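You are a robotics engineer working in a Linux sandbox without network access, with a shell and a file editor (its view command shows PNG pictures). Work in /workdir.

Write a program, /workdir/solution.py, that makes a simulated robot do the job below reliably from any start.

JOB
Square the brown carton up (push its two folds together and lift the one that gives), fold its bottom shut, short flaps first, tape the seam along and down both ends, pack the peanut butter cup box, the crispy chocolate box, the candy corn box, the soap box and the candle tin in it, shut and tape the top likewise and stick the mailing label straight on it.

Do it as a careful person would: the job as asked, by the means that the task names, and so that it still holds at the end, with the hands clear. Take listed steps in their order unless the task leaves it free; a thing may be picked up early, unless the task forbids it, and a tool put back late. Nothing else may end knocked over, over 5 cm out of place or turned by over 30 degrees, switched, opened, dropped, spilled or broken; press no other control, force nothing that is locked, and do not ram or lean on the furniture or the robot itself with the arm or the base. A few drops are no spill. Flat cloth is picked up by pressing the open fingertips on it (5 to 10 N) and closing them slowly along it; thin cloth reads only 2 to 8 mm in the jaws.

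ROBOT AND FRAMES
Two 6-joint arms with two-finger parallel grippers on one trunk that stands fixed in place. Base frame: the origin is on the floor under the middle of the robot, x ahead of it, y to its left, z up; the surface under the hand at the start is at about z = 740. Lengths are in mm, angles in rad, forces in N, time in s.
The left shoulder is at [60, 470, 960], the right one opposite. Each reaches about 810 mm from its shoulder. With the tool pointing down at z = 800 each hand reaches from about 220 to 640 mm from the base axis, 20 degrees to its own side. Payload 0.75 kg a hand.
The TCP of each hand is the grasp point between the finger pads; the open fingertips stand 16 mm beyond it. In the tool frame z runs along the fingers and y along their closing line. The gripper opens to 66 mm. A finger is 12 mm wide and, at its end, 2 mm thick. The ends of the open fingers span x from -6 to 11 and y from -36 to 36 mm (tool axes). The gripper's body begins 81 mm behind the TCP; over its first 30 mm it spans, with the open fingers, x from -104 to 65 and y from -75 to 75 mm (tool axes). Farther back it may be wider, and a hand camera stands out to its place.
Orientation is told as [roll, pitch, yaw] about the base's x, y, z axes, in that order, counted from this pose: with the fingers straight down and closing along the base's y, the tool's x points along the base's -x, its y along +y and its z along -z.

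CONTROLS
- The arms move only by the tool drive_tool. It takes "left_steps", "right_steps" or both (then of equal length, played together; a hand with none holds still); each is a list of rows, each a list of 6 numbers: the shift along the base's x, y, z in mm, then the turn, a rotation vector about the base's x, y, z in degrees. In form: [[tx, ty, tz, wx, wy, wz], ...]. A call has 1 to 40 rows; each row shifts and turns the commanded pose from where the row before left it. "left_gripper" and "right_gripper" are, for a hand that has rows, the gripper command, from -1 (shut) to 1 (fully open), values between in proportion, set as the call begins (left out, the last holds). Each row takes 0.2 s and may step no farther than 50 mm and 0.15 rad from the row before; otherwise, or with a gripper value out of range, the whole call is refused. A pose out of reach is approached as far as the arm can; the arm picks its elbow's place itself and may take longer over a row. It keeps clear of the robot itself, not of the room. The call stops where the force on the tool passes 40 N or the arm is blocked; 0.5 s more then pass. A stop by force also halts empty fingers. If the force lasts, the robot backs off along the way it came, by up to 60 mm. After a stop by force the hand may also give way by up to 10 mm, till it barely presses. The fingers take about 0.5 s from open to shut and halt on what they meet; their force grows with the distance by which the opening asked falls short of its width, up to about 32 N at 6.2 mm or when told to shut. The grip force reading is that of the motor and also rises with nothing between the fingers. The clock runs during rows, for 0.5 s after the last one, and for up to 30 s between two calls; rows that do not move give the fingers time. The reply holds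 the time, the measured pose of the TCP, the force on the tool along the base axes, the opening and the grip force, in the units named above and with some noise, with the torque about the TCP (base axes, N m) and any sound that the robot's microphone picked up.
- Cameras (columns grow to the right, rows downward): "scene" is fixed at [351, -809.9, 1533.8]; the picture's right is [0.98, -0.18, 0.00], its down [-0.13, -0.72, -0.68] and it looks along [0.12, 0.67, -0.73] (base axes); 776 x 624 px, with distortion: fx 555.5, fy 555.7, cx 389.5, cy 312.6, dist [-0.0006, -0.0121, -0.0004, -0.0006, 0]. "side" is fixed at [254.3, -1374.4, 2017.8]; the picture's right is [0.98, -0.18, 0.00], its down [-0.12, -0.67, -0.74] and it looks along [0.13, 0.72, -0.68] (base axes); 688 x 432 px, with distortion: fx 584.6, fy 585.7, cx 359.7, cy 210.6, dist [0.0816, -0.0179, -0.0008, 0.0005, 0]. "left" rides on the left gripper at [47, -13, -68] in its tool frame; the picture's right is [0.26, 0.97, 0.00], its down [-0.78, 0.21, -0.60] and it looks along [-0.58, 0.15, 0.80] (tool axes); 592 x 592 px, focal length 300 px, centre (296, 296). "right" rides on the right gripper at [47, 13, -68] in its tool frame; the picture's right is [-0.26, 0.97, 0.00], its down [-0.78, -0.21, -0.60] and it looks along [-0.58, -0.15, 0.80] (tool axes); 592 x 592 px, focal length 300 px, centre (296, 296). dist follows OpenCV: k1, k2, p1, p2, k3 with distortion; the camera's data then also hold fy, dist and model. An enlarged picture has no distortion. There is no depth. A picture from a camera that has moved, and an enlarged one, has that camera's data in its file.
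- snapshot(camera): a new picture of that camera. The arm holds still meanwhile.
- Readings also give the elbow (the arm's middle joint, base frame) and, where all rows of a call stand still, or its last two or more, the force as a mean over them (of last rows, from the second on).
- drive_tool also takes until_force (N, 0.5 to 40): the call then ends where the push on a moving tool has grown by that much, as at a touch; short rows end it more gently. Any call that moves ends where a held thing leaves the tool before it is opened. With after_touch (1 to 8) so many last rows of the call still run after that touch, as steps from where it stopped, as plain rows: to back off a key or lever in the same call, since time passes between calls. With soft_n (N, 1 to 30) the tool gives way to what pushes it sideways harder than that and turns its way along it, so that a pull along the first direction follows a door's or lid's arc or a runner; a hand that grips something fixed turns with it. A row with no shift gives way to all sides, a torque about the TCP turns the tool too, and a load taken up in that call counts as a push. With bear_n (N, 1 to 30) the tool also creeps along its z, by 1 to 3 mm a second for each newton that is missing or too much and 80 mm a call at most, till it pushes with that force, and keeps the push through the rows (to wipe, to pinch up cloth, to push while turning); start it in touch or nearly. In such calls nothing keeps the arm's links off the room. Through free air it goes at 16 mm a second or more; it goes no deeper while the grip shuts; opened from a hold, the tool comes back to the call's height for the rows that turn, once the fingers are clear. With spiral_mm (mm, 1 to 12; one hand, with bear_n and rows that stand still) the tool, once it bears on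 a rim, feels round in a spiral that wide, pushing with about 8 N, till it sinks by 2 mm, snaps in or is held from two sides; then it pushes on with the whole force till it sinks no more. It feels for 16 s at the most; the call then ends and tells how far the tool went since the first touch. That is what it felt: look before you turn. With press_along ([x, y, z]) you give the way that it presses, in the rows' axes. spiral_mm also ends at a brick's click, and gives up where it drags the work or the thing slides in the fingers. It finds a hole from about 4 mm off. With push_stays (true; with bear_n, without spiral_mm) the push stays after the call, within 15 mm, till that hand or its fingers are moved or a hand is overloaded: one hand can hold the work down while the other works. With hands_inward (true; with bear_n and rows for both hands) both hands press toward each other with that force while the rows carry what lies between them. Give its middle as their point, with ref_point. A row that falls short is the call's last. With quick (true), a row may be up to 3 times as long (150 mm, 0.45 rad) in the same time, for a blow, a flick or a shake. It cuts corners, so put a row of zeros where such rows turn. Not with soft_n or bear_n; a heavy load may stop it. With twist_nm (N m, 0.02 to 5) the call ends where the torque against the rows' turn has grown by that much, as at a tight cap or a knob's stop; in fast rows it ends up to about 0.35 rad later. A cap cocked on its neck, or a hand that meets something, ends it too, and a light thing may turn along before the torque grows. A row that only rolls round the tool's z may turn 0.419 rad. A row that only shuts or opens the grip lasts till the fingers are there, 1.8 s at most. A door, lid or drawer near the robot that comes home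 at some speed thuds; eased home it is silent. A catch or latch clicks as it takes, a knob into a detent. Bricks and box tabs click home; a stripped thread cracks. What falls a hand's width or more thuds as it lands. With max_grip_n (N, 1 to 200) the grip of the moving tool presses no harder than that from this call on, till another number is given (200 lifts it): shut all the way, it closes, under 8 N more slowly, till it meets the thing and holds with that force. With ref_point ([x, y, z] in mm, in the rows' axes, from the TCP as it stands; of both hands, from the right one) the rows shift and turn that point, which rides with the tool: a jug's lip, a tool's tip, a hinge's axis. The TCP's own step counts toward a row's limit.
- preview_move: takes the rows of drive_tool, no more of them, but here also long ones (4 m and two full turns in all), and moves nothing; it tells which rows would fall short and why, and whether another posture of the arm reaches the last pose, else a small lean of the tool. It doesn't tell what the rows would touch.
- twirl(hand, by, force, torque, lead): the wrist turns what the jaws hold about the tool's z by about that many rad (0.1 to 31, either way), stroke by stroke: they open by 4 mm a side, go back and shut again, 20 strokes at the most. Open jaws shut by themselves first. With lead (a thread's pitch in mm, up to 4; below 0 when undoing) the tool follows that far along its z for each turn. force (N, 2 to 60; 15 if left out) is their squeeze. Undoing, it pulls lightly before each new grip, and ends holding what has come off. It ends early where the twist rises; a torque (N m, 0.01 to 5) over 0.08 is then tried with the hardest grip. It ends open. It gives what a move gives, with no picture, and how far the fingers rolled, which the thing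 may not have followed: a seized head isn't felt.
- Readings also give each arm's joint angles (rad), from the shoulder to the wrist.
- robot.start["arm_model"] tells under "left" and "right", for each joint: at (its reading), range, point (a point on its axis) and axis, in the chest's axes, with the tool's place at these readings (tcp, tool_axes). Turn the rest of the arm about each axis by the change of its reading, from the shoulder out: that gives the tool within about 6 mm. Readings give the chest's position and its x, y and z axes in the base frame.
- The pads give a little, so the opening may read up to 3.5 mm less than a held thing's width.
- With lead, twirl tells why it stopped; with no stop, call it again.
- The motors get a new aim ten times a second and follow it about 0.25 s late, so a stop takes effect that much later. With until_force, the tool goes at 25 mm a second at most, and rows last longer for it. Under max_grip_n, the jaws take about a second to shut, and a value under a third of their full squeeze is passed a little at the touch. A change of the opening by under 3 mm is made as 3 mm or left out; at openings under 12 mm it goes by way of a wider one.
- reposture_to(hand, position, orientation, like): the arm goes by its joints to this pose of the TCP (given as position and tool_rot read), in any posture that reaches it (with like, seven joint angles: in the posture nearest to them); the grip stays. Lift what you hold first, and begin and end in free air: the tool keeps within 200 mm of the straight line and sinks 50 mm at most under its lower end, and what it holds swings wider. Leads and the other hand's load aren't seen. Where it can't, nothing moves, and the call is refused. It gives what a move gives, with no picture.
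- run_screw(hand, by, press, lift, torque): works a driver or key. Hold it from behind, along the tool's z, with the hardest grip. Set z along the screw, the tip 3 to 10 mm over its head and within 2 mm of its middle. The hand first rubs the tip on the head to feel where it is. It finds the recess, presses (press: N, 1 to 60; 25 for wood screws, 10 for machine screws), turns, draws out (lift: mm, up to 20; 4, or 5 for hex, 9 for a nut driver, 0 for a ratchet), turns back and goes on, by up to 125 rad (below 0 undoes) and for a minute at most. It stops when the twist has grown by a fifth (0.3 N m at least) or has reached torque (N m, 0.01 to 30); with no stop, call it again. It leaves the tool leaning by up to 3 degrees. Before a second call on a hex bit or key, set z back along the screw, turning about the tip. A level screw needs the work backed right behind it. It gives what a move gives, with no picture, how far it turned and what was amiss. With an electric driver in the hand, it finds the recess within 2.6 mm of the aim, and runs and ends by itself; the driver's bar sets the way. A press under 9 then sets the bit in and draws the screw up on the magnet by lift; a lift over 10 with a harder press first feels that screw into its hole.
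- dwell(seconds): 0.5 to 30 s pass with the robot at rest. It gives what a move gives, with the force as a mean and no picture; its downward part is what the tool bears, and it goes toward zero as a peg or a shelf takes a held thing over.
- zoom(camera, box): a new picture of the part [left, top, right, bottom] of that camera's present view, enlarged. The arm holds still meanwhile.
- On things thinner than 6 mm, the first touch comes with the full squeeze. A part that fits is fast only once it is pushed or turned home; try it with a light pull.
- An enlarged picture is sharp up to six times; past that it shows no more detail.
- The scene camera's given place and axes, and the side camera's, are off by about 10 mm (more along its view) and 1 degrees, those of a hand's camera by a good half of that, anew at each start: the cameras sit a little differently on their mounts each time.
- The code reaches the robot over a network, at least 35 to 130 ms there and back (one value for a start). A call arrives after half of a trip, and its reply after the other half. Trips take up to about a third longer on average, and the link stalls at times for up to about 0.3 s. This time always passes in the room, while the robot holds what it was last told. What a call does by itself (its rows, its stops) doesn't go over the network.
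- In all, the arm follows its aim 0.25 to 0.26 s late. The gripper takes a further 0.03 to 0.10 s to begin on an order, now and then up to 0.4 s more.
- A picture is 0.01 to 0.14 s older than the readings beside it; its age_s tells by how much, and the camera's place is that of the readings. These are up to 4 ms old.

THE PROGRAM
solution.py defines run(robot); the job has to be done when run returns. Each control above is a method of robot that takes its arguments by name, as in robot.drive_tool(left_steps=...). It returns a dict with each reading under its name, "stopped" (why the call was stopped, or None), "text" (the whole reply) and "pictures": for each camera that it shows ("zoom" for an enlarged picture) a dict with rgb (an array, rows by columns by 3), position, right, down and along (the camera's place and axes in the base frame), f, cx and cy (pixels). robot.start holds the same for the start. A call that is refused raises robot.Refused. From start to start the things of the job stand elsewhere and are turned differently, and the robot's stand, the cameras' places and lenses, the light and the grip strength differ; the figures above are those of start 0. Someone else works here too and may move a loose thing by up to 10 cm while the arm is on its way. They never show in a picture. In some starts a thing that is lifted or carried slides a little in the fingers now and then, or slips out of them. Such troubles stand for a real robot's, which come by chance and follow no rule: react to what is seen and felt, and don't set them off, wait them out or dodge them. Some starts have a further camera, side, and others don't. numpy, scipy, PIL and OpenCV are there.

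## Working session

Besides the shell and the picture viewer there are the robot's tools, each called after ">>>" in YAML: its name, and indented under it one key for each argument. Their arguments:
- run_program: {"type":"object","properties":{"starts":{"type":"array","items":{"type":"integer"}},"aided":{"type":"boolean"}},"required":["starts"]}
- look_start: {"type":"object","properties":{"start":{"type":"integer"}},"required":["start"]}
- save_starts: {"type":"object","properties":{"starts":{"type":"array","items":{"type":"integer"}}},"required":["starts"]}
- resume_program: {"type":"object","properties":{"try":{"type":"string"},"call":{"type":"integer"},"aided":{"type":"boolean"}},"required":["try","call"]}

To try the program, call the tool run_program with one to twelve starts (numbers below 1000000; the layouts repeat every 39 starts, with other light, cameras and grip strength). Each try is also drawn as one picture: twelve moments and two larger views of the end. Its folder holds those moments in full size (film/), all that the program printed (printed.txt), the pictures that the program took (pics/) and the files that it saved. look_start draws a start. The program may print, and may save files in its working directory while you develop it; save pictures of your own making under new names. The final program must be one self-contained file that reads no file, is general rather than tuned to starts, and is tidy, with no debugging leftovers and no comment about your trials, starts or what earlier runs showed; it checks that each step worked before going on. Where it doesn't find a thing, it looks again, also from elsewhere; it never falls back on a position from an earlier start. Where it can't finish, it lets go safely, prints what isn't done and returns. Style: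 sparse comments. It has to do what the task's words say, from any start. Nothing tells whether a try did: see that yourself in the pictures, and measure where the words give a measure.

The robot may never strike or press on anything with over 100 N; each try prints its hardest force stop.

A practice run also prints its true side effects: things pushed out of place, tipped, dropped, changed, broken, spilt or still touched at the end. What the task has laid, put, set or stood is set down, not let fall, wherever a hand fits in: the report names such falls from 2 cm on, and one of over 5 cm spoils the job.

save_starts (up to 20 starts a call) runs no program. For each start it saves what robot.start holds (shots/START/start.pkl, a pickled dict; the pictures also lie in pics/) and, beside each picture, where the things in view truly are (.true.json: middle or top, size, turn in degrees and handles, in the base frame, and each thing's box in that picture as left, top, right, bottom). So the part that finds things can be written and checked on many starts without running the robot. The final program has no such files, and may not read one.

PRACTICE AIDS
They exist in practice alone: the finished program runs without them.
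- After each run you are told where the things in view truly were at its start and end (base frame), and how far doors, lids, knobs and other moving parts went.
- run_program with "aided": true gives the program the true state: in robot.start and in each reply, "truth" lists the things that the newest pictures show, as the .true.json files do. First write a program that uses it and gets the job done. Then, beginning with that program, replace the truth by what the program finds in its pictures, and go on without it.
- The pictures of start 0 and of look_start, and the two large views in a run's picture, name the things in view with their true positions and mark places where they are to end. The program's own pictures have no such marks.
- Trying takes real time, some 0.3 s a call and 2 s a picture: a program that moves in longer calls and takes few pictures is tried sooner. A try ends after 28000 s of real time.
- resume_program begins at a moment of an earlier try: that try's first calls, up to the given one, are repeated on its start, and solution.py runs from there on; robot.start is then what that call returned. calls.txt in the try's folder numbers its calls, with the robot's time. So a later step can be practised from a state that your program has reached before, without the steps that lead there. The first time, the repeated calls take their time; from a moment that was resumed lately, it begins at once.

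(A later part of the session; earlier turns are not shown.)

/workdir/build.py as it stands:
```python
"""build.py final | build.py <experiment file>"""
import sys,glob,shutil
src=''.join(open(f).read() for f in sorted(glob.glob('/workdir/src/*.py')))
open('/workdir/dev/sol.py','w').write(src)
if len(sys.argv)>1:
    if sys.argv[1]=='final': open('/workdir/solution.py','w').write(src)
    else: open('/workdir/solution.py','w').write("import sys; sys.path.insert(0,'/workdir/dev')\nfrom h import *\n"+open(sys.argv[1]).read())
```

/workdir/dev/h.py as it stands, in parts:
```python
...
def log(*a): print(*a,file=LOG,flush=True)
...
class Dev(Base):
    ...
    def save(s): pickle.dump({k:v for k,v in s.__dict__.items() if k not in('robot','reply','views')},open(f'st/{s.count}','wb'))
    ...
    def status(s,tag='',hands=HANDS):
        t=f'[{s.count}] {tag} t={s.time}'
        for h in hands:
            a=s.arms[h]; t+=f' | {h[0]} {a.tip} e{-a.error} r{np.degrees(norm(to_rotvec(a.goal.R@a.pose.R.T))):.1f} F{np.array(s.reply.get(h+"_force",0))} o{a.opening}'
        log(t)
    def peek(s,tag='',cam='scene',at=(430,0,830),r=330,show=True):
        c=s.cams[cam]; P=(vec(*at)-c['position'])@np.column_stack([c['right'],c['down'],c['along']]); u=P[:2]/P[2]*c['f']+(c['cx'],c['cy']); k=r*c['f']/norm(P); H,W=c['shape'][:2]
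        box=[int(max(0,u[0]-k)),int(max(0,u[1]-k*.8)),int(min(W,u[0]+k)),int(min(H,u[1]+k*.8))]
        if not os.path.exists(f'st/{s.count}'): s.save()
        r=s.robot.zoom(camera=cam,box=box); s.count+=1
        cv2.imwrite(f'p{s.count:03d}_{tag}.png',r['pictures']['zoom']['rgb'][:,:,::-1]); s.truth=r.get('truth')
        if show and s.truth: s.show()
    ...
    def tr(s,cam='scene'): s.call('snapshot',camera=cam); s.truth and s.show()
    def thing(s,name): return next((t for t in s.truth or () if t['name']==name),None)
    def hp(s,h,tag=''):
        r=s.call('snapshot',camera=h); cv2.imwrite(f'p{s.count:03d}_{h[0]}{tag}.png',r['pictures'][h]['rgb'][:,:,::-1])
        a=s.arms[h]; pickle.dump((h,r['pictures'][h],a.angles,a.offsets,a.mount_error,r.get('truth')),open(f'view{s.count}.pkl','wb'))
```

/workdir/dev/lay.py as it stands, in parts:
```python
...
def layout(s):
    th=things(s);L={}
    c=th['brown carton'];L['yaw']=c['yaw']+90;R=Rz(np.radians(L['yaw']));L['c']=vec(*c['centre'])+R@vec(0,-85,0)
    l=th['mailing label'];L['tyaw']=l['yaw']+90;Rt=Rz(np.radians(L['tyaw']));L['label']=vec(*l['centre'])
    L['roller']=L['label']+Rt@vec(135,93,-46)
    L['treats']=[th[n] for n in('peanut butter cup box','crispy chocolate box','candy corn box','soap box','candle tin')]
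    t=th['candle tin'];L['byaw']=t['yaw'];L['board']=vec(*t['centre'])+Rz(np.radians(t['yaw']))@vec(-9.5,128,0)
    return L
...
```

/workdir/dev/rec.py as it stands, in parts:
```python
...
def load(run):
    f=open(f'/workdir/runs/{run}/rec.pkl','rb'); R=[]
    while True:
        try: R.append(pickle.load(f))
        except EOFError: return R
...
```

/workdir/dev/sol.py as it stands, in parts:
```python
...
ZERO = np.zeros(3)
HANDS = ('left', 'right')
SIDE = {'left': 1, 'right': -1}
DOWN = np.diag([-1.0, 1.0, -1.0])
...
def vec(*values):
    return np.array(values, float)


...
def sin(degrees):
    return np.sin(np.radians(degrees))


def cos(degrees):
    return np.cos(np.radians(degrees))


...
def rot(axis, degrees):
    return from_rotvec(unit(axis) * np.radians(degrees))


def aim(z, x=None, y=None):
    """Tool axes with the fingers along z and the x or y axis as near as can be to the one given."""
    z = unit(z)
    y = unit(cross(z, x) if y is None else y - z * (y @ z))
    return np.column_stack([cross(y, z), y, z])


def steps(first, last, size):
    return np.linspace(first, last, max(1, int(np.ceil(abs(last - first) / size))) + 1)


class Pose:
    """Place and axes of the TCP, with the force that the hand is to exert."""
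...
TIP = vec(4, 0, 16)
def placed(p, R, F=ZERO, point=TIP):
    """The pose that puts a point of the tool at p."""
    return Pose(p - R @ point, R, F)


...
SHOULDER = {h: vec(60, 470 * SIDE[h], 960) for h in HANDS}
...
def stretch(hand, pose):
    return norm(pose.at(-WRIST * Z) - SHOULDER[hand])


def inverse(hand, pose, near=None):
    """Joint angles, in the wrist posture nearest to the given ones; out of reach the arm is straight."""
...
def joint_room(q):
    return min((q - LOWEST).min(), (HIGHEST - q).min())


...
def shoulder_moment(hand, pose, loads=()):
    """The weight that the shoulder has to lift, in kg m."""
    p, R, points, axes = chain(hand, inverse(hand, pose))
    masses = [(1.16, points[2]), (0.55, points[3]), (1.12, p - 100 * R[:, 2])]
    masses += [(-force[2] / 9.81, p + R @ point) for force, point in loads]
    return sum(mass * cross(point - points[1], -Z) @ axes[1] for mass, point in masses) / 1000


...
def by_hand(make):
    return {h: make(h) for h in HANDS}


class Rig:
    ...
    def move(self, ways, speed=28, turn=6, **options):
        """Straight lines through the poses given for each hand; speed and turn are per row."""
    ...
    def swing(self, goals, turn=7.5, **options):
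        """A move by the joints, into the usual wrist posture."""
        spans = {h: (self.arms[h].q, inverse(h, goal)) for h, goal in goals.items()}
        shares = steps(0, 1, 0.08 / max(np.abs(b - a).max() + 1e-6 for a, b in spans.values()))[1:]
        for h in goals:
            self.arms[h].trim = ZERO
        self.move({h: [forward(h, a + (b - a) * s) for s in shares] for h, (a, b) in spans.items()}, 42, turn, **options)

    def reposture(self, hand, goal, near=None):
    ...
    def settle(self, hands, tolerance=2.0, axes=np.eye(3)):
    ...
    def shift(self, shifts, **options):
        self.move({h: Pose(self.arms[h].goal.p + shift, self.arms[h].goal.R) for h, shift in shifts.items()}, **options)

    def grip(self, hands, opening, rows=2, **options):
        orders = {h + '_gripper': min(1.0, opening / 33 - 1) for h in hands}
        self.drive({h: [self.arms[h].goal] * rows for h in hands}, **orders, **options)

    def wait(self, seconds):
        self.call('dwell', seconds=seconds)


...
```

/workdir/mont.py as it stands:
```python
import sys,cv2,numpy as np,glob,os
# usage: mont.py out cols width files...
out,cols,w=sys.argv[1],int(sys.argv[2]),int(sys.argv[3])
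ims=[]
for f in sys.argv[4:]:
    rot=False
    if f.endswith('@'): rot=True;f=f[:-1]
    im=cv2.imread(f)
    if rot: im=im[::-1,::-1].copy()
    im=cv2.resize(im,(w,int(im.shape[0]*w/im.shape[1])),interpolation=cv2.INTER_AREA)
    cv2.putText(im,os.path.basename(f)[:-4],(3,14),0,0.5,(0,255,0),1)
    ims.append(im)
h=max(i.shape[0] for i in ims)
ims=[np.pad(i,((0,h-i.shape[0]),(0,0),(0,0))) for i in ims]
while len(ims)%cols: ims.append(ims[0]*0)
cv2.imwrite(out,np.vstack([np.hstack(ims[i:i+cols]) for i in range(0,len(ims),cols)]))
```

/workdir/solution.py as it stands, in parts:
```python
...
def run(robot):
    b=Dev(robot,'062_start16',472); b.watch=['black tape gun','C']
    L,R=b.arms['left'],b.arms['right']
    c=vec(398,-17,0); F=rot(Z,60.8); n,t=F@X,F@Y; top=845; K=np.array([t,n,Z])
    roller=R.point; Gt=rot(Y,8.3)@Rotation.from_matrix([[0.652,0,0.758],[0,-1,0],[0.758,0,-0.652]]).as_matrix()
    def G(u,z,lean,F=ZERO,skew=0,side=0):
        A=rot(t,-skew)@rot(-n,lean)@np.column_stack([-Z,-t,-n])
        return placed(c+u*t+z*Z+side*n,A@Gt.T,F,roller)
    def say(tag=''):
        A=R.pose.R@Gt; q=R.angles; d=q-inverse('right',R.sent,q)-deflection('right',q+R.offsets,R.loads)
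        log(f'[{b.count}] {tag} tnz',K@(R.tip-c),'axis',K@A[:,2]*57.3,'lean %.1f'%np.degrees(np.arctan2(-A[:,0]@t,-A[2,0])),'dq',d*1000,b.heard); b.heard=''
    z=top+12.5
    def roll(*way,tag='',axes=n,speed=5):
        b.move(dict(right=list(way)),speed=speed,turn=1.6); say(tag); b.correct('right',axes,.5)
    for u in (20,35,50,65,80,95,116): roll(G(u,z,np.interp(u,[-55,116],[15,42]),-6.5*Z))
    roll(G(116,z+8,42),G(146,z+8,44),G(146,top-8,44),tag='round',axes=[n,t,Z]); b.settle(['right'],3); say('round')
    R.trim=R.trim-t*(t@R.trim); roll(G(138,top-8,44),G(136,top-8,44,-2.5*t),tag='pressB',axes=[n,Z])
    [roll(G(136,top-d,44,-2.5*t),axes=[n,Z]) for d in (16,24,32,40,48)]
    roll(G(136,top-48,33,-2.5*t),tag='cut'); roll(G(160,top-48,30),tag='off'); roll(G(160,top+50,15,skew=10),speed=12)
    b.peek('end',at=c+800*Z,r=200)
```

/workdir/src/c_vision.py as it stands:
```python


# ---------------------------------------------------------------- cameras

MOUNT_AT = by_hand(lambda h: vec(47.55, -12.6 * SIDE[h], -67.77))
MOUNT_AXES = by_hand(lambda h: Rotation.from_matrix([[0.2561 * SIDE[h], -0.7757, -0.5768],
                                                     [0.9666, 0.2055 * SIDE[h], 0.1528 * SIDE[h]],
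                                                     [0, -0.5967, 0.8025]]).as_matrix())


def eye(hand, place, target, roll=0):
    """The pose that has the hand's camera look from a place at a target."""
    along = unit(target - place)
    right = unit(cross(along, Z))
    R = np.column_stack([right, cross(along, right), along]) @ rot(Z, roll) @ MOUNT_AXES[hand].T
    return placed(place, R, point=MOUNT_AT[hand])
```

```bash
cd /workdir && for r in 045 047 057; do echo "== $r"; tail -n +2 runs/${r}_start16/solution.py | grep -v "^from\|^import"; done; cut -c1-230 runs/023_start16/log.txt | tail -32
```

```text
== 045
def run(robot):
    b=Bot(robot,'044_start16',384)
    c=vec(382,0.5,0); psi=-1.2; F=frame(psi); n,t=axes(psi); hz=839
    A=short_arc(c,F,hz,0,8)
    b.swing(**{h:(A[h][0][0]+SIDE[h]*t*25+Z*70,A[h][0][1]) for h in HANDS},left_gripper=-.3,right_gripper=-.3)
    b.go(**{h:(A[h][0][0]+SIDE[h]*t*18,A[h][0][1]) for h in HANDS}); b.settle(*HANDS); b.status('pre')
    b.follow(**short_arc(c,F,hz,0,45),track=[n]); b.status('45'); b.tr()
    b.follow(**short_arc(c,F,hz,45,102),track=[n]); b.status('102'); b.tr()
    b.follow(right=short_arc(c,F,hz,102,150)['right'],track=[n]); b.status('150'); b.tr()
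    b.wait(10); b.peek('150',at=(400,0,850),r=250)
    b.follow(right=short_arc(c,F,hz,150,102)['right'],track=BLIND); b.follow(**short_arc(c,F,hz,102,60),track=BLIND)
    b.go(**{h:(b.cmd[h][0]+Z*75+SIDE[h]*t*40,b.cmd[h][1]) for h in HANDS}); b.tr()
    b.swing(**long_pinch(c,psi,916,out=55),left_gripper=0.3,right_gripper=0.3); b.settle(*HANDS); b.status('pre'); b.tr()
    b.go(**long_pinch(c,psi,916),speed=10); b.status('in'); b.grips(-1); b.status('shut'); b.tr()
    c1=vec(405,-15,0); p1=62
    b.go(**long_pinch(c,psi,930),track=BLIND); b.status('up'); b.tr()
    b.follow(**both([long_pinch(c+(c1-c)*f,psi+(p1-psi)*f,930) for f in np.linspace(0,1,9)[1:]]),speed=12,track=BLIND); b.status('yawed'); b.tr()
    b.go(**long_pinch(c1,p1,917),track=BLIND); b.grips(.6); b.go(**long_pinch(c1,p1,917,out=50),track=BLIND)
    b.peek('yawed',at=(400,0,850),r=250); log([b.thing('brown carton'+k) and b.thing('brown carton'+k)['centre'] for k in ('',' back wall',' left wall',' right wall')]); b.wait(.5)
== 047
def run(robot):
    b=Bot(robot,'045_start16',414); b.watch=['black tape gun','C']
    c=vec(398,-13,0); psi=61.7; n,t=axes(psi); hz=843
    RB=aim(-t*np.sin(rad(62))-Z*np.cos(rad(62)),x=-Z)
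    def B(a,f=0,out=0,side=0):
        A=rad(a); m=-t*np.cos(A)-Z*np.sin(A)
        return tip(c+66*n+t*(121.5-46*np.sin(A))+Z*(839+46*np.cos(A))-m*(4+out),RB,m*f-side*n)
    R=long_arc3('right',c,psi,hz,[0],out=20)[0]
    b.go(**{h:(b.cmd[h][0]+Z*25+SIDE[h]*n*40,b.cmd[h][1]) for h in HANDS})
    b.swing(left=(B(55)[0]+t*110+Z*70,RB),right=(R[0]-n*10+Z*60,R[1]),left_gripper=.55,right_gripper=1)
    b.go(left=B(55,out=25),right=R); b.settle(*HANDS); b.status('pre')
    b.follow(left=[B(55),B(70,1),B(85,2),B(98,2.5)],speed=8,track=[n]); b.status('B'); b.peek('B',at=(400,0,850),r=250)
    A=np.arange(0,46,7.5)
    b.follow(right=long_arc3('right',c,psi,hz,A),left=[B(98,2.5,side=min(2,a/5)) for a in A],track=dict(right=[t],left=BLIND)); b.status('45'); b.tr()
    A=np.arange(52.5,91,7.5)
    b.follow(right=long_arc3('right',c,psi,hz,A),left=[B(98,2.5,side=2*np.cos(rad(a))) for a in A],track=dict(right=[t],left=BLIND)); b.status('90'); b.peek('90',at=(400,0,850),r=250)
    L=long_arc3('left',c,psi,hz,[0],out=20)[0]
    b.follow(left=[B(80),(B(80)[0]+t*100+Z*40,RB),(B(80)[0]+t*100+Z*70+n*90,RB)],track=BLIND); b.status('away'); b.tr()
    b.swing(left=(L[0]+n*25+Z*30,L[1]),left_gripper=1); b.go(left=L); b.settle('left')
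    A=np.arange(0,46,7.5)
    b.follow(left=long_arc3('left',c,psi,hz,A),right=[long_arc3('right',c,psi,hz,[90],side=min(2,a/5))[0] for a in A],track=dict(left=[t],right=BLIND)); b.status('45'); b.tr()
    A=np.arange(52.5,91,7.5)
    b.follow(left=long_arc3('left',c,psi,hz,A),right=[long_arc3('right',c,psi,hz,[90],side=2*np.cos(rad(a)))[0] for a in A],track=dict(left=[t],right=BLIND)); b.status('90'); b.peek('90',at=(400,0,850),r=250)
    b.wait(10)
    b.follow(**{h:long_arc3(h,c,psi,hz,[80,70,60,50,40],press=-2) for h in HANDS},track=BLIND)
    b.go(**{h:(b.cmd[h][0]+Z*50+SIDE[h]*n*30,b.cmd[h][1]) for h in HANDS}); b.peek('free',at=(400,0,850),r=250); b.wait(.5)
== 057
def run(robot):
    b=Dev(robot,'047_start16',439,old=True); b.watch=['black tape gun','C']; b.verbose=True
    L,R=b.arms['left'],b.arms['right']
    c=vec(398,-17,0); F=rot(Z,60.8); n,t=F@X,F@Y; top=845; K=np.array([t,n,Z])
    ro=vec(598,-382,775); Fg=rot(Z,-1)
    g=Pose(ro+Fg@vec(-184,33,-9),Fg@rot(Y,-38)@DOWN@rot(Z,180))
    RL=aim(-t*0.5-Z*0.866,y=n)
    b.reposture('left',placed(c+70*t+(top+130)*Z,RL)); b.reposture('right',R.goal+Z*60); b.reposture('right',g+Z*110); b.status('re')
    b.move(dict(left=placed(c+70*t+(top+56)*Z,RL),right=g+Z*45),speed=12,left_gripper=1,right_gripper=1); b.status('pre'); b.settle(HANDS); b.status('pre')
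    b.move(dict(left=placed(c+70*t+top*Z,RL,-8*Z),right=g),speed=7); b.status('straddle'); b.settle(['right']); b.tr()
    b.grip(['right'],0,5,max_grip_n=200); b.status('grip')
    roller=vec(132.1,34.4,133.7); Gt=Rotation.from_matrix([[0.652,0,0.758],[0,-1,0],[0.758,0,-0.652]]).as_matrix()
    R.loads=[(-4.5*Z,vec(59,-11,43))]
    b.shift(dict(right=Z*140),speed=10); b.status('lift'); b.hp('right')
    def G(u,z,lean,F=ZERO,skew=12):
        A=rot(t,-skew)@rot(-n,lean)@np.column_stack([-Z,-t,-n])
        return placed(c+u*t+z*Z,A@Gt.T,F,roller)
    def say(tag=''):
        A=R.pose.R@Gt; q=R.angles; d=q-inverse('right',R.sent,q)-deflection('right',q+R.offsets,R.loads)
        log(f'[{b.count}] {tag} tnz',K@(R.tip-c),'e',K@-R.error,'trim',K@R.trim,'lean %.1f'%np.degrees(np.arctan2(-A[:,0]@t,-A[2,0])),'dq',d*1000,R.opening,b.heard); b.heard=''
    b.swing(dict(right=G(-200,top+10,-15)),turn=4); R.point=roller; say('vert'); b.hp('right')
    z=top+12.5
    def roll(*way,tag='',axes=n,speed=5):
        b.move(dict(right=list(way)),speed=speed,turn=1.6); say(tag); b.correct('right',axes,.5)
    b.move(dict(right=G(-160,top-46,-28)),speed=10,turn=3); say('near'); b.settle(['right']); say('near')
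    roll(G(-138,top-46,-28),G(-136,top-46,-28,2.5*t),tag='pressA',axes=[n,Z]); b.peek('A',at=R.tip,r=170,cam='side')
    roll(G(-136,top-25,-28,2.5*t),axes=[n,Z]); roll(G(-136,top-6,-28,2.5*t),axes=[n,Z])
    roll(G(-139,top-4,-28),G(-139,z+6,-20),G(-114,z+6,-5),tag='over',axes=[n,t])
    roll(G(-112,z,-4,-3.5*Z),tag='land')
    for u in (-85,-55): roll(G(u,z,np.interp(u,[-112,-55],[-4,15]),-3.5*Z))
    b.peek('top',at=R.tip,r=200,cam='side'); b.save()
[40] resumed t=66.1 | l [436.2  36.9 964.9] e[-2.7 -2.9 -2.2] F[ 0.7  0.8 -2.8] o66.0 | r [ 442.2 -129.8  929.3] e[ 3.4 -1.2 -2. ] F[ 1.   0.4 -1.3] o66.0
[[-0. -1.  0.]
 [ 1. -0.  0.]
 [ 0.  0.  1.]]
[45] pre t=79.6 | l [309.4 192.1 847.7] e[ 0.1 -1.2 -0.3] F[-0.3  0.9  0.1] o33.0 | r [317.4 -48.7 847.1] e[-0.4  0.8 -1. ] F[-0.3 -3.7  1.2] o33.0
      C [457.0, 73.0, 742.0] y-88.0 t0, back B=2, back wall=87, front B=1, left B=-0, left T=-0, left wall=93, right B=-0, right T=-0, right wall=93
[47] in t=81.4 | l [348.6 195.7 827.7] e[-0.5  0.9  0.8] F[-1.3  1.9  1.4] o33.0 | r [356.6 -48.1 826.5] e[-1.  -0.1 -0.5] F[-1.1 -4.   1.6] o33.0
[48] shut t=82.6 | l [348.9 194.9 827.5] e[-0.2  0.1  0.6] F[-1.2  2.4  2.1] o2.2 | r [356.8 -46.9 826.4] e[-0.8  1.2 -0.5] F[-1.6 -3.7  1.3] o2.5
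      C [457.0, 75.0, 742.0] y-88.0 t0, back B=2, back wall=90, front B=1, left B=0, left T=-0, left wall=90, right B=-0, right T=-0, right wall=90
[50] lift t=84.1 | l [348.  194.2 855.1] e[-1.  -0.6 -1.8] F[ 1.6 -3.7 -4.2] o2.2 | r [356.9 -47.8 854. ] e[-0.6  0.2 -2.9] F[ 0.6  3.4 -3.3] o2.5
      C [456.0, 75.0, 768.0] y-88.0 t0, back B=2, back wall=90, front B=1, left B=-0, left T=-0, left wall=90, right B=-0, right T=-0, right wall=90
[52] lift t=85.3 | l [347.6 194.6 875.1] e[-1.4 -0.1 -1.8] F[ 0.1 -1.8 -3.3] o2.2 | r [356.5 -48.8 872.7] e[-1.  -0.7 -4.1] F[-0.1 -0.1 -2.9] o2.5
      C [455.0, 75.0, 788.0] y-88.0 t1, back B=2, back wall=90, front B=1, left B=-1, left T=-0, left wall=90, right B=-0, right T=-0, right wall=90
[54] down t=86.5 | l [347.9 194.1 857. ] e[-1.1 -0.6  0.1] F[-0.4 -2.   0.9] o2.2 | r [357.6 -47.3 855.9] e[ 0.1  0.7 -1. ] F[-0.6  1.2  1. ] o2.5
      C [456.0, 76.0, 770.0] y-88.0 t0, back B=2, back wall=90, front B=1, left B=-1, left T=-0, left wall=90, right B=0, right T=-0, right wall=90
[56] half t=89.8 | l [342.2 159.3 985.9] e[ 0.1  0.6 -1.5] F[-1.8  4.2 -1.2] o2.2 | r [348.2 -81.6 986.9] e[ 2.   2.6 -0.5] F[-2.8 -6.  -1.5] o2.5
      C [355.0, 38.0, 852.0] y-88.0 t46, back B=2, back wall=91, front B=1, left B=0, left T=-0, left wall=89, right B=0, right wall=89
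[58] turned t=93.2 | l [381.3 121.7 995.4] e[ 2.3  0.3 -1.3] F[-6.8  7.7 -2.8] o2.5 | r [ 381.6 -118.8  997. ] e[2.8 2.5 0.1] F[-6.8 -7.4 -3.4] o2.5
      C [293.0, 1.0, 893.0] y-90.0 t91, back B=2, back wall=91, front B=1, left B=1, left T=-0, left wall=89, right B=0, right wall=89
[60] set t=94.6 | l [382.9 122.1 981.6] e[3.9 0.8 1. ] F[ 7.  -4.8  6.9] o2.5 | r [ 380.8 -119.   982.5] e[1.9 2.3 1.7] F[8.9 4.5 4.9] o2.5
      C [294.0, 0.0, 878.0] y-90.0 t91, back B=2, back wall=90, front B=1, left B=1, left T=-0, left wall=90, right B=0, right wall=90
[62] open t=96.5 | l [383.2 121.9 980.3] e[ 4.2  0.5 -0.3] F[ 4.9 -3.5  2.4] o33.5 | r [ 380.7 -119.   977.7] e[ 1.9  2.3 -3.2] F[5.3 3.6 1. ] o33.5
[63] free t=98.1 | l [ 389.   117.1 1014.6] e[ 0.8 -4.4 -2.6] F[ 6.1 -5.4  2.4] o33.5 | r [ 388.1 -115.4 1015.7] e[ 0.2  5.9 -1.7] F[6.9 6.4 2.3] o33.5
      C [292.0, 1.0, 876.0] y-90.0 t90, back B=1, back wall=90, front B=1, left B=1, left T=-0, left wall=90, right B=0, right wall=90
```

```bash
cd /workdir
python3 mont.py v/a.png 8 240 $(for s in $(seq 0 39); do echo shots/$s/pics/000_left.png; done)
```

```text
(no output)
```

View /workdir/v/a.png

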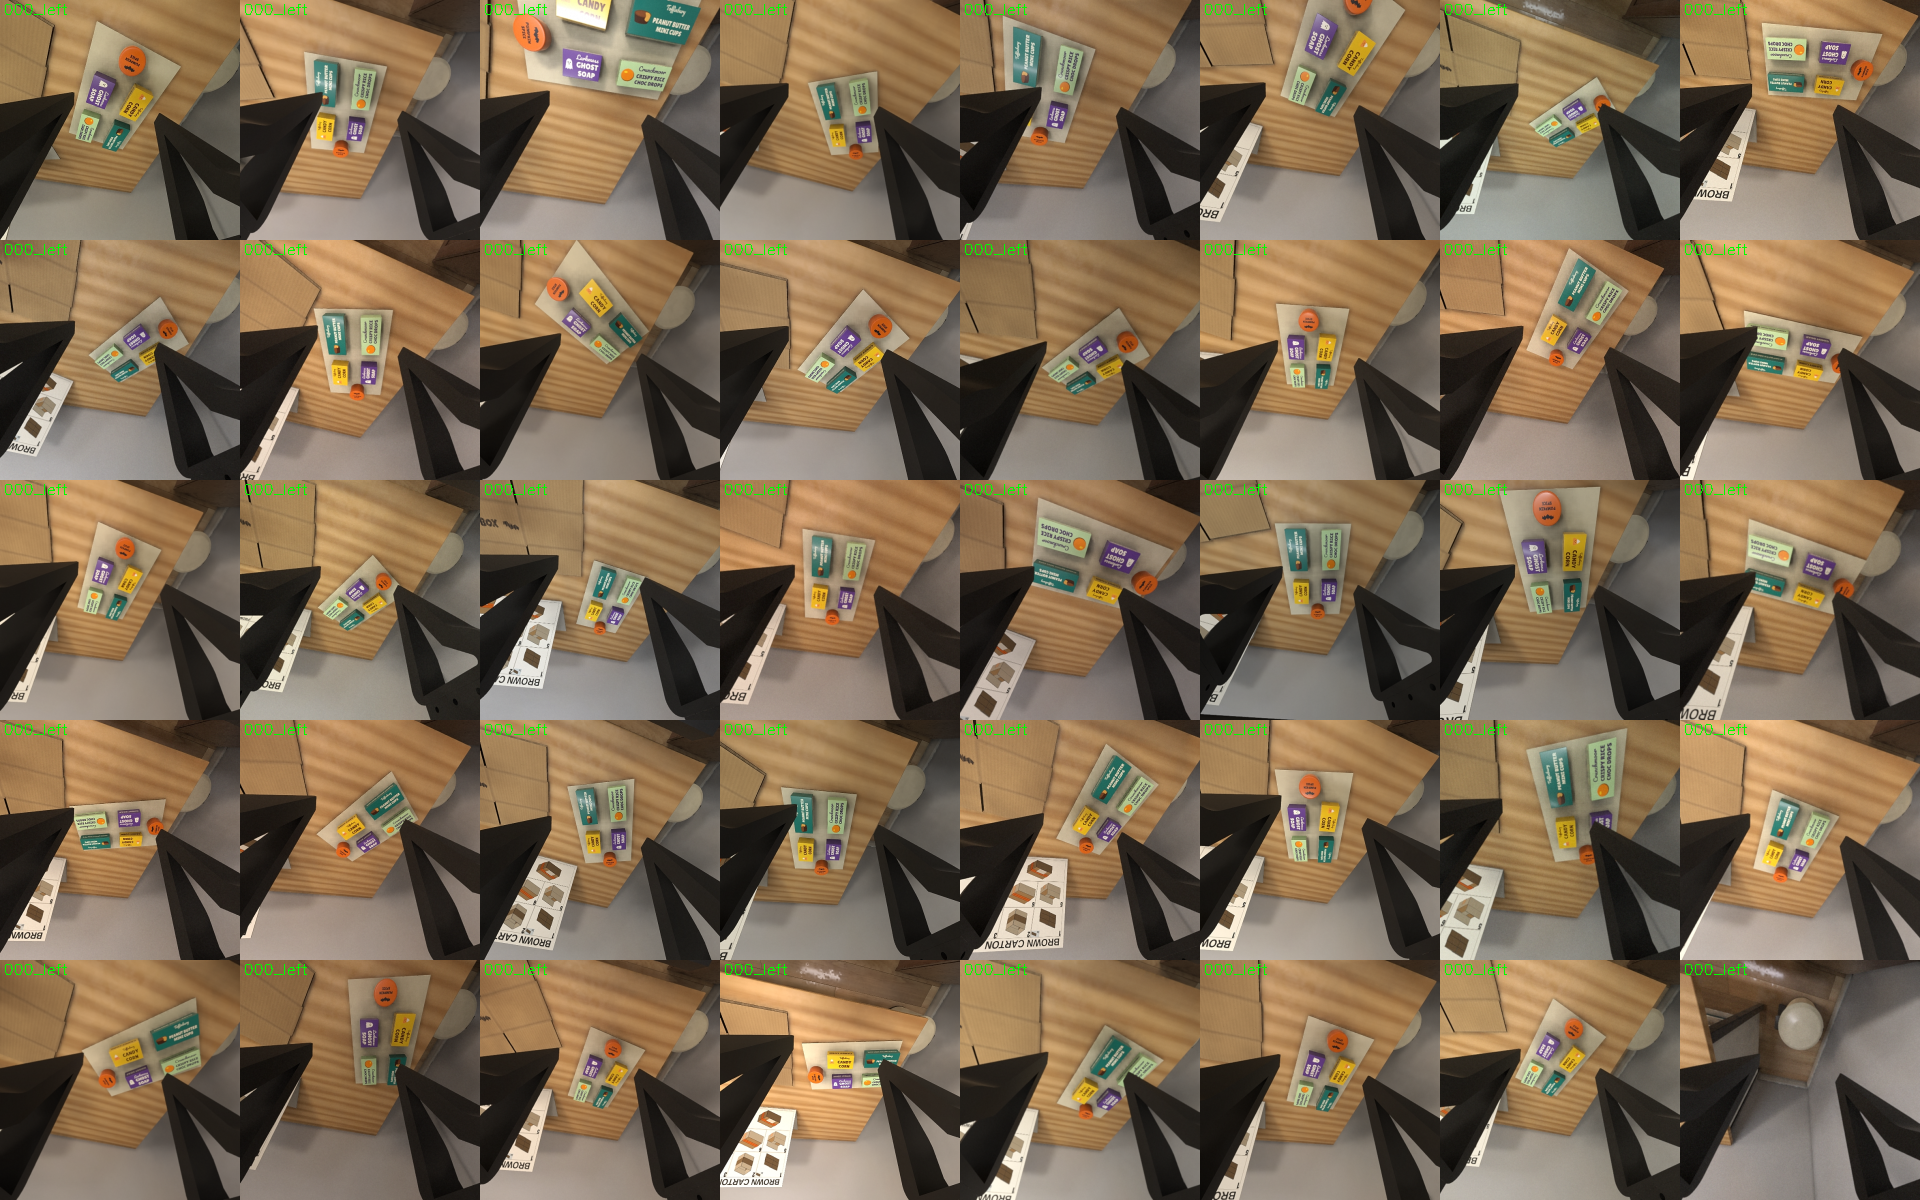

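```bash
cd /workdir && python3 - <<'E'
import pickle,numpy as np
np.set_printoptions(precision=2,suppress=True,linewidth=200)
for s in list(range(0,40)):
    d=pickle.load(open(f'shots/{s}/start.pkl','rb'))
    if s in (0,2,5,16,31,35,39) or min(d['left_position'][2],d['right_position'][2])<930 : print(s,*[(np.array(d[h+'_position']).round(),np.array(d[h+'_tool_rot']),np.array(d[h+'_joint angles'])) for h in ('left','right')],d['chest position'])
E
```

```text
0 (array([395., 321., 978.]), array([ 0.01,  0.01, -0.  ]), array([ 0.42,  0.07,  0.  ,  1.76, -0.  ,  1.32,  0.42])) (array([ 282.,  -58., 1062.]), array([-0.01,  0.01,  0.01]), array([1.07, 0.42, 0.  , 0.98, 0.01, 1.76, 1.07])) [0.2, 0.1, 960.1]
2 (array([441., 349., 980.]), array([ 0.  ,  0.02, -0.  ]), array([0.3 , 0.17, 0.  , 1.62, 0.  , 1.36, 0.3 ])) (array([350., -43., 991.]), array([-0.02,  0.01,  0.01]), array([0.98, 0.61, 0.  , 0.9 , 0.  , 1.65, 0.97])) [0.1, -0.1, 960.2]
5 (array([ 411.,  428., 1045.]), array([ 0.  ,  0.01, -0.  ]), array([ 0.12, -0.01,  0.  ,  1.64, -0.  ,  1.53,  0.12])) (array([286.,  27., 954.]), array([-0.02,  0.01,  0.01]), array([1.15, 0.76, 0.  , 0.74, 0.  , 1.65, 1.14])) [-0.1, 0.1, 959.8]
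16 (array([ 348.,  380., 1068.]), array([0.  , 0.01, 0.  ]), array([ 0.3 , -0.18,  0.  ,  1.75,  0.  ,  1.59,  0.3 ])) (array([352.,  -3., 954.]), array([-0.02,  0.01,  0.01]), array([1.01, 0.79, 0.  , 0.7 , 0.  , 1.67, 1.  ])) [0.2, -0.1, 960.0]
31 (array([ 352.,  389., 1022.]), array([0.  , 0.01, 0.  ]), array([ 0.27, -0.17,  0.  ,  1.89,  0.  ,  1.44,  0.27])) (array([349., -44., 998.]), array([-0.01,  0.01,  0.01]), array([0.97, 0.6 , 0.  , 0.89, 0.  , 1.67, 0.97])) [-0.0, 0.0, 959.9]
35 (array([ 306.,  414., 1051.]), array([0.  , 0.01, 0.  ]), array([ 0.22, -0.34,  0.  ,  1.95,  0.  ,  1.54,  0.22])) (array([282.,  55., 951.]), array([-0.02,  0.01,  0.  ]), array([1.17, 1.04, 0.  , 0.23, 0.  , 1.9 , 1.17])) [0.1, 0.1, 960.1]
39 (array([266., 768., 994.]), array([-0.02,  0.02,  0.  ]), array([-0.97,  0.05,  0.  ,  1.74,  0.  ,  1.39, -0.96])) (array([ 284.,  -50., 1078.]), array([-0.01,  0.01,  0.01]), array([1.08, 0.47, 0.  , 0.83, 0.  , 1.85, 1.07])) [-0.0, 0.1, 960.1]
```

```bash
cd /workdir && cut -c1-230 runs/027_start16/log.txt | head -40; grep -v "^truly" runs/027_start16/printed.txt | tail -3 | cut -c1-300; cut -c1-200 runs/045_start16/log.txt | head -14
```

```text
[77] resumed t=126.2 | l [380.1  81.2 960.7] e[ 2.1 -1.4  0. ] r0.8 F[ 4.5 -2.4 -0.9] o23.5 | r [380.  -78.2 962.4] e[2.  4.4 1.7] r2.5 F[ 3.   2.8 -1. ] o23.5
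[83] 133 20 t=133.3 | l [387.1  90.1 895.1] e[12.8  6.3  7.4] r0.8 F[-3.6 11.5  1.5] o23.5 | r [381.7 -76.1 888.5] e[10.  -4.2  0.8] r1.3 F[ -3.7 -11.    2. ] o23.5
      C [288.0, 7.0, 876.0] y-91.0 t90, back B=-1, back wall=89, left B=133, left T=-0, left wall=91, right B=142, right T=-0, right wall=91
      C [288.0, 7.0, 876.0] y-91.0 t90, back B=-1, back wall=89, front B=1, left B=81, left wall=91, right B=86, right T=-0, right wall=91
[89] 133 30 t=160.4 | l [383.8  90.1 890.8] e[9.4 6.2 3.1] r0.5 F[-3.4 11.4  2.1] o23.5 | r [379.6 -77.6 888.6] e[ 7.9 -5.8  0.9] r1.2 F[ -2.5 -10.3   0.9] o23.5
      C [288.0, 8.0, 876.0] y-91.0 t90, back B=-1, back wall=89, left B=137, left T=-0, left wall=91, right B=142, right T=-0, right wall=91
      C [288.0, 8.0, 876.0] y-91.0 t90, back B=-1, back wall=89, front B=1, left B=83, left wall=91, right B=86, right T=-0, right wall=91
[95] 133 30 t=197.7 | l [382.6  90.8 888.8] e[8.3 7.  1.1] r0.6 F[-3.4  9.5  1.4] o23.5 | r [378.6 -75.9 889.3] e[ 7.  -4.   1.6] r1.2 F[ -2.9 -10.4   1.5] o23.5
      C [288.0, 8.0, 876.0] y-91.0 t90, back B=-1, back wall=90, left B=143, left T=-0, left wall=90, right B=136, right T=-0, right wall=90
      C [287.0, 8.0, 876.0] y-91.0 t90, back B=-1, back wall=90, front B=1, left B=87, left T=-0, left wall=90, right B=86, right wall=90
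[101] 150 10 t=235.3 | l [405.9 109.  886. ] e[31.4 13.4  9.1] r4.2 F[-1.9 27.6 -2.7] o23.2 | r [401.6 -94.2 889.3] e[ 30.1 -10.5  12.4] r4.0 F[ -4.2 -26.7  -1.9] o23.2
      C [307.0, 9.0, 884.0] y-91.0 t90, back B=-2, back wall=90, left B=164, left T=-0, left wall=90, right B=164, right T=-0, right wall=90
      C [294.0, 9.0, 876.0] y-91.0 t90, back B=-1, back wall=91, front B=-1, left B=100, left T=-0, left wall=89, right B=100, right wall=89
[107] 150 20 t=253.2 | l [404.3 108.8 886.1] e[29.7 13.1  9.2] r4.4 F[-2.8 26.4 -0.4] o23.2 | r [401.2 -93.1 890. ] e[29.8 -9.4 13.2] r3.9 F[ -2.5 -27.1  -2.7] o23.5
      C [310.0, 8.0, 885.0] y-92.0 t90, back B=-1, back wall=90, left B=164, left T=-0, left wall=90, right B=163, right T=-0, right wall=90
      C [294.0, 8.0, 876.0] y-91.0 t90, back B=-1, back wall=90, front B=-1, left B=101, left T=-0, left wall=90, right B=100, right wall=90
[113] 165 10 t=281.3 | l [388.4 107.3 880.2] e[13.6 -1.1  9.6] r4.4 F[3.7 4.4 0.7] o23.2 | r [386.1 -94.7 885.5] e[14.9  1.7 14.8] r3.9 F[ 3.9 -5.2 -0.8] o23.5
      C [294.0, 8.0, 881.0] y-91.0 t90, back B=-1, back wall=90, left B=164, left T=-0, left wall=90, right B=164, right T=-0, right wall=90
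      C [294.0, 9.0, 876.0] y-92.0 t90, back B=-1, back wall=90, front B=-1, left B=101, left T=-0, left wall=90, right B=100, right wall=90
[384] resumed t=718.8 | l [397.  251.3 971.4] e[ 2.  -0.5  7. ] r0.9 F[ 5.6 -1.4  0. ] o62.5 | r [ 321.5 -282.4  993.2] e[-4.5 -2.4  9.2] r2.1 F[0.2 0.6 0.6] o52.8
[386] pre t=726.6 | l [384.  146.1 893.6] e[-1.1  1.1 -0.4] r0.1 F[0.9 0.1 0.9] o23.5 | r [ 378.  -145.1  893.2] e[-0.9 -1.1 -0.8] r0.2 F[1.9 1.1 1.4] o22.8
[387] 45 t=728.4 | l [392.7  96.  879.7] e[ 8.9  9.4 -0.3] r1.8 F[-2.7  6.4  2. ] o23.5 | r [388.2 -95.6 880.2] e[  8.  -10.    0.2] r1.4 F[-1.8 -7.1  2.9] o22.5
      C [295.0, 0.0, 792.0] y89.0 t90, back T=-1, back wall=92, front B=90, front T=-1, left B=97, left T=33, left wall=88, right B=90, right T=37, right wall=88
[389] 102 t=731.0 | l [382.9  71.7 834.5] e[-0.5  4.5  4. ] r1.4 F[-0.5  3.1  4.5] o23.2 | r [384.3 -71.5 835.7] e[ 3.6 -5.4  5.2] r1.1 F[-1.6 -3.8  5.7] o22.8
      C [292.0, -1.0, 792.0] y89.0 t90, back T=-1, back wall=92, front B=90, front T=-1, left B=97, left T=100, left wall=88, right B=90, right T=101, right wall=88
[391] 150 t=733.2 | l [382.3  71.3 833.6] e[-1.1  4.1  3.1] r1.1 F[-0.9  3.3  4. ] o23.2 | r [367.2 -85.  795. ] e[-12.9   4.2   2.2] r1.3 F[-3.3 -0.8  2.2] o22.8
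      C [292.0, -1.0, 792.0] y89.0 t90, back T=-1, back wall=92, front B=90, front T=-1, left B=97, left T=149, left wall=88, right B=90, right T=101, right wall=88
      C [292.0, -1.0, 792.0] y89.0 t90, back T=-1, back wall=92, front B=90, front T=-1, left B=96, left T=149, left wall=88, right B=90, right T=101, right wall=88
      C [292.0, -1.0, 792.0] y89.0 t90, back T=-1, back wall=92, front B=90, front T=-1, left B=96, left T=90, left wall=88, right B=90, right T=60, right wall=88
[401] pre t=754.6 | l [469.4  73.  948.7] e[-0.6 -0.7 -1. ] r0.3 F[-4.6  2.8 -1. ] o42.5 | r [296.2 -14.6 953.3] e[ 1.1  0.5 -1.2] r0.4 F[3.9 7.  0.9] o42.8
      C [292.0, -1.0, 792.0] y89.0 t90, back T=-1, back wall=92, front B=90, front T=-1, left B=96, left T=90, left wall=88, right B=90, right T=60, right wall=88
[403] in t=756.6 | l [468.7  51.5 899.3] e[-0.9  1.  -0.5] r0.6 F[ 0.8 -0.8  0.9] o42.5 | r [294.5 -11.7 900.4] e[-0.7 -1.4  0.7] r0.4 F[1.2 2.  1.5] o42.8
[404] shut t=758.5 | l [467.5  49.2 899.6] e[-2.1 -1.3 -0.2] r0.5 F[-6.1  5.   0.3] o2.8 | r [293.  -10.9 900.1] e[-2.3 -0.7  0.4] r0.3 F[-2.7 -7.1  0.4] o2.5
```

```bash
cd /workdir && cat > src/d_paths.py <<'E'


# ---------------------------------------------------------------- paths

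def leaning(heading, lean, roll=0):
    """Fingers down, the wrist leaning toward a heading; unrolled, the hand's camera is on the low side."""
    return rot(Z, heading) @ rot(Y, lean) @ aim(-Z, x=X) @ rot(Z, roll)


def bearing(v):
    return np.degrees(np.arctan2(v[1], v[0]))


def strain(hand, pose, loads=()):
    """Above zero, the pose is near the end of what the arm can do; roughly in mm."""
    return max(stretch(hand, pose) - 575, 300 * (0.12 - joint_room(inverse(hand, pose))),
               400 * (shoulder_moment(hand, pose, loads) - 1.47))


def easiest(hand, make, choices):
    """The first choice whose pose is well within reach, else the one that is least beyond it."""
    return min(choices, key=lambda choice: max(0, strain(hand, make(choice))))


def both(make, values):
    return by_hand(lambda h: [make(h, value) for value in values])


def watching(hand, target, heading, distance, height):
    """The pose that shows a target in the part of the picture that the fingers leave free."""
    R = leaning(heading + 5 * SIDE[hand], np.degrees(np.arctan2(distance, height - target[2])) - 17)
    return placed(vec(*target[:2], height) + distance * rot(Z, heading) @ X, R, point=MOUNT_AT[hand])


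def lookout(hand, place, turn=0):
    heading = bearing(SHOULDER[hand] - place.at()) + turn * SIDE[hand]
    return watching(hand, place.at(0, 0, 850), heading, 250, 1080)


def beside_fold(hand, flat, y, z):
    return flat.tip((0, SIDE[hand] * y, z), leaning(90 * SIDE[hand], 20 if hand == 'left' else 12))


def raising_fold(flat, angle):
    radius, inset = 158, np.interp(angle, [0, 30, 60], [0, 4, 7])
    p = 0, -35 - radius * cos(angle) - inset * sin(angle), 745 + radius * sin(angle) - inset * cos(angle)
    return flat.tip(p, leaning(-90, np.interp(angle, [10, 45, 135], [12, 40, 45])))


def on_back_wall(flat, angle, above=0, force=0):
    return flat.tip((0, 50 - 173 * cos(angle), 744 + 173 * sin(angle) + above), leaning(90, 38), -force * Z)


def on_flat(hand, flat, above=0, force=0):
    return flat.tip((0, 110 * SIDE[hand], 752 + above), leaning(90 * SIDE[hand], 33), -force * Z)


def pinching(hand, centre, R, tilt, out=0, splay=0):
    """On the near short flaps of the carton; centre and R are those of the carton, unturned as it lies."""
    bend = rot(Z, -splay * SIDE[hand])
    axes = R @ bend @ leaning(180, 90 - tilt)
    hinge = vec(-47, HALF_T * SIDE[hand], 25)
    return placed(centre + R @ (hinge + bend @ vec(-36, 0, 0)) - out * axes[:, 2], axes)


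def clamping(hand, centre, R, out=0, force=0):
    """On the end walls of the carton; centre and R are those of the carton, unturned as it stands bottom up."""
    s = SIDE[hand]
    return placed(centre + R @ vec(-50, s * (HALF_T + SKIN + out), 9), R @ leaning(90 * s, 90), R @ (-s * force * Y))


def on_short_flap(hand, box, rim, angle, out=0, across=0, lean=None):
    s, radius = SIDE[hand], 52
    normal = vec(0, s * cos(angle), sin(angle))
    p = vec(across, s * (HALF_T - radius * sin(angle)), rim - 4 + radius * cos(angle)) + (4 + out) * normal
    force = 0 if out else np.interp(angle, [0, 15, 90, 150], [0, 1.5, 3, 3.5])
    return box.tip(p, leaning(90 * s, lean or min(45, 154 - angle), 180), -force * normal)


def on_long_flap(hand, box, rim, angle, out=0, press=0):
    s, radius = SIDE[hand], 62
    normal = vec(s * cos(angle), 0, sin(angle))
    p = vec(s * (HALF_N - radius * sin(angle)), 14 * s, rim + radius * cos(angle)) + (3 + out) * normal
    force = press + (0 if out else np.interp(angle, [0, 15, 90], [0, 1.5, 3.5]))

    def make(heading):
        return box.tip(p, leaning(heading, 47), -force * normal)
    return make(easiest(hand, make, range(70, 120, 5) if hand == 'left' else range(-110, -140, -5)))


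def caging(hand, box, rim, out=0, above=0):
    """The open fingers on either side of the corner that is nearest to the hand's shoulder."""
    s = SIDE[hand]

    def make(angle):
        middle = vec(HALF_N + SKIN - 33 * sin(angle), HALF_T + SKIN - 33 * cos(angle))
        p = s * (middle + out * vec(cos(angle), sin(angle)))
        return box.tip((*p, rim - 20 + above), leaning(angle + 90 - 90 * s, 45))
    return make(easiest(hand, make, range(45, 72, 5)))


def straddling(box, rim, above=0, force=0):
    return box.tip((0, 70, rim + SKIN + above), leaning(90, 30), -force * Z)


def steadying(box, rim, above=0, force=0):
    def make(choice):
        return box.tip((60, choice[0], rim + SKIN + above), leaning(choice[1], 40), -force * Z)
    return make(easiest('left', make, [(-30, 15), (-30, 30), (-20, 45), (-10, 55), (0, 60)]))


class Grasp:
    """Where the tape gun is in the right hand: its roller and its axes, in tool axes."""
    ON_HANDLE = Pose(vec(-184, 33, -9), rot(Y, -38) @ DOWN @ rot(Z, 180))

    def __init__(self, pivot=8, slide=ZERO):
        self.R = rot(Y, pivot) @ self.ON_HANDLE.R.T
        self.roller = slide - self.R @ self.ON_HANDLE.p
        self.loads = [(-4.5 * Z, self.roller + self.R @ vec(-112, 45, 0))]

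    def rolling(self, box, t, z, lean, force=ZERO, skew=0):
        """The roller on the seam's plane, the handle leaning ahead."""
        gun = rot(Y, -skew) @ rot(X, -lean) @ np.column_stack([-Z, -Y, -X])
        return box.tip((0, t, z), gun @ self.R.T, force, self.roller)

    def lying(self, gun, above=0):
        return gun.tip((0, 0, GUN_Z + above), self.R.T, point=self.roller)


def holding_label(place, z, pitch, back=0):
    """The label's near end between the fingertips; place is that of the label's middle."""
    return place.tip((-LABEL[0] / 2 + 14 - back, 0, z), leaning(180, 90 - pitch, 90))
E
cat > src/c_things.py <<'E'


# ---------------------------------------------------------------- the things

TABLE, BOARD = 740, 746
HALF_N, HALF_T, HALF_DEPTH, SKIN, FLAP = 86.5, 121.5, 50.5, 2, 86
RIM_UPRIGHT, RIM_ON_FLAPS, LYING_Z = 843, 927, 828.5
GUN_Z, ROLLER = 775, 12.5
LABEL, LABEL_Z = (114, 76), 821


class Place:
    """A spot on the table with a heading. The carton's axes are n (across the seam), t (along it) and z."""

    def __init__(self, x, y, yaw):
        self.c, self.yaw, self.R = vec(x, y, 0), yaw, rot(Z, yaw)
        self.n, self.t = self.R[:, 0], self.R[:, 1]

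    def __repr__(self):
        return f'({self.c[0]:.1f}, {self.c[1]:.1f}) turned {self.yaw:.1f}'

    def at(self, n=0, t=0, z=0):
        return self.c + self.R @ vec(n, t, z)

    def local(self, points):
        return (points - self.c) @ self.R

    def moved(self, n=0, t=0, turn=0):
        return Place(*self.at(n, t)[:2], self.yaw + turn)

    def toward(self, other, share):
        return Place(*(self.c + (other.c - self.c) * share)[:2], self.yaw + (other.yaw - self.yaw) * share)

    def tip(self, p, R, F=ZERO, point=TIP):
        return placed(self.at(*p), self.R @ R, self.R @ F, point)
E
mv src/c_vision.py src/c2_vision.py; mv src/c_things.py src/c1_things.py
cat > exp/e1.py <<'E'
def run(robot):
    b=Dev(robot,'062_start16',508); b.watch=['mailing label','C']
    L,R=b.arms['left'],b.arms['right']
    box=Place(397,-16,60.3); goal=Place(385,5,5); rim=843
    b.shift({h:Z*80 for h in HANDS})
    for h in HANDS: b.reposture(h,caging(h,box,rim,45,90))
    b.move(by_hand(lambda h:caging(h,box,rim,22,10)),left_gripper=1,right_gripper=1); b.settle(HANDS); b.status('pre')
    b.move(by_hand(lambda h:caging(h,box,rim,0)),speed=8); b.status('cage'); b.peek('cage',at=box.at(z=800),r=280)
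    b.move(both(lambda h,s:caging(h,box.toward(goal,s),rim),steps(0,1,.1)[1:]),speed=10,turn=3); b.status('twisted'); b.settle(HANDS); b.status('settled'); b.peek('tw',at=box.at(z=800),r=280)
    b.move(both(lambda h,o:caging(h,goal,rim,*o),[(25,10),(45,100)])); b.tr()
    lab=Place(464,-469,0); P=holding_label(lab,821,20,30)
    b.swing(dict(right=P+Z*110),right_gripper=-.3); b.move(dict(right=P)); b.settle(['right'],1.5); b.status('pre')
    b.move(dict(right=holding_label(lab,821,20)),speed=8); b.settle(['right'],1.5); b.status('in'); b.peek('in',at=lab.at(z=821),r=130)
    b.grip(['right'],0,4); b.status('shut'); b.peek('shut',at=lab.at(z=821),r=130)
    for back,z in((15,824),(40,828),(90,835),(100,900)):
        b.move(dict(right=holding_label(lab,z,20,back)),speed=6); b.status('pull'); b.peek('pull',at=lab.at(-back,0,z),r=150); log(b.thing('mailing label'))
    b.hp('right'); b.wait(.5); b.save()
E
python3 build.py exp/e1.py && python3 dev/mock2.py -v
```

```text
  call 509  left step 0.12 margin 0.05 w 266 M 0.57 q [1.02, -0.08, 2.43, 2.9, 0.43, -0.07] right step 0.09 margin 0.15 w 582 M 1.27 q [0.33, 0.92, 0.77, 1.15, 1.63, 1.14]
  call 512  left step 0.21 margin 0.86 w 323 M 0.76 q [0.73, 0.28, 2.21, 1.75, 0.39, -2.19] right step 0.06 margin 0.58 w 478 M 1.07 q [0.41, 0.64, 1.54, 0.9, 1.07, -1.94]
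  call 513  left step 0.02 margin 0.86 w 341 M 0.82 q [0.77, 0.35, 2.14, 1.79, 0.37, -2.19] right step 0.02 margin 0.55 w 480 M 1.08 q [0.45, 0.67, 1.51, 0.92, 1.03, -1.93]Traceback (most recent call last):
  File "/workdir/dev/mock2.py", line 40, in <module>
    r=Mock(); runpy.run_path('/workdir/solution.py')['run'](r); print('mock ok',round(r.t))
              ~~~~~~~~~~~~~~~~~~~~~~~~~~~~~~~~~~~~~~~~~~~~~^^^
  File "/workdir/solution.py", line 11, in run
    b.move(both(lambda h,s:caging(h,box.toward(goal,s),rim),steps(0,1,.1)[1:]),speed=10,turn=3); b.status('twisted'); b.settle(HANDS); b.status('settled'); b.peek('tw',at=box.at(z=800),r=280)
    ~~~~~~^^^^^^^^^^^^^^^^^^^^^^^^^^^^^^^^^^^^^^^^^^^^^^^^^^^^^^^^^^^^^^^^^^^^^^^^^^^^^^^^^^^^^
  File "/workdir/dev/sol.py", line 266, in move
    self.drive({h: path[i:i + 40] for h, path in paths.items()}, **options)
    ~~~~~~~~~~^^^^^^^^^^^^^^^^^^^^^^^^^^^^^^^^^^^^^^^^^^^^^^^^^^^^^^^^^^^^^
  File "/workdir/dev/h.py", line 25, in drive
    s.keep(); before={h:s.arms[h].angles for h in paths}; Base.drive(s,paths,**k)
                                                          ~~~~~~~~~~^^^^^^^^^^^^^
  File "/workdir/dev/sol.py", line 248, in drive
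    rows = {h + '_steps': [self.arms[h].row(goal) for goal in path] for h, path in paths.items()}
                           ~~~~~~~~~~~~~~~~^^^^^^
  File "/workdir/dev/sol.py", line 213, in row
    raise Trouble(f'the {self.hand} hand cannot reach {goal.p.round()}')
sol.Trouble: the right hand cannot reach [ 329. -111.  837.]
```

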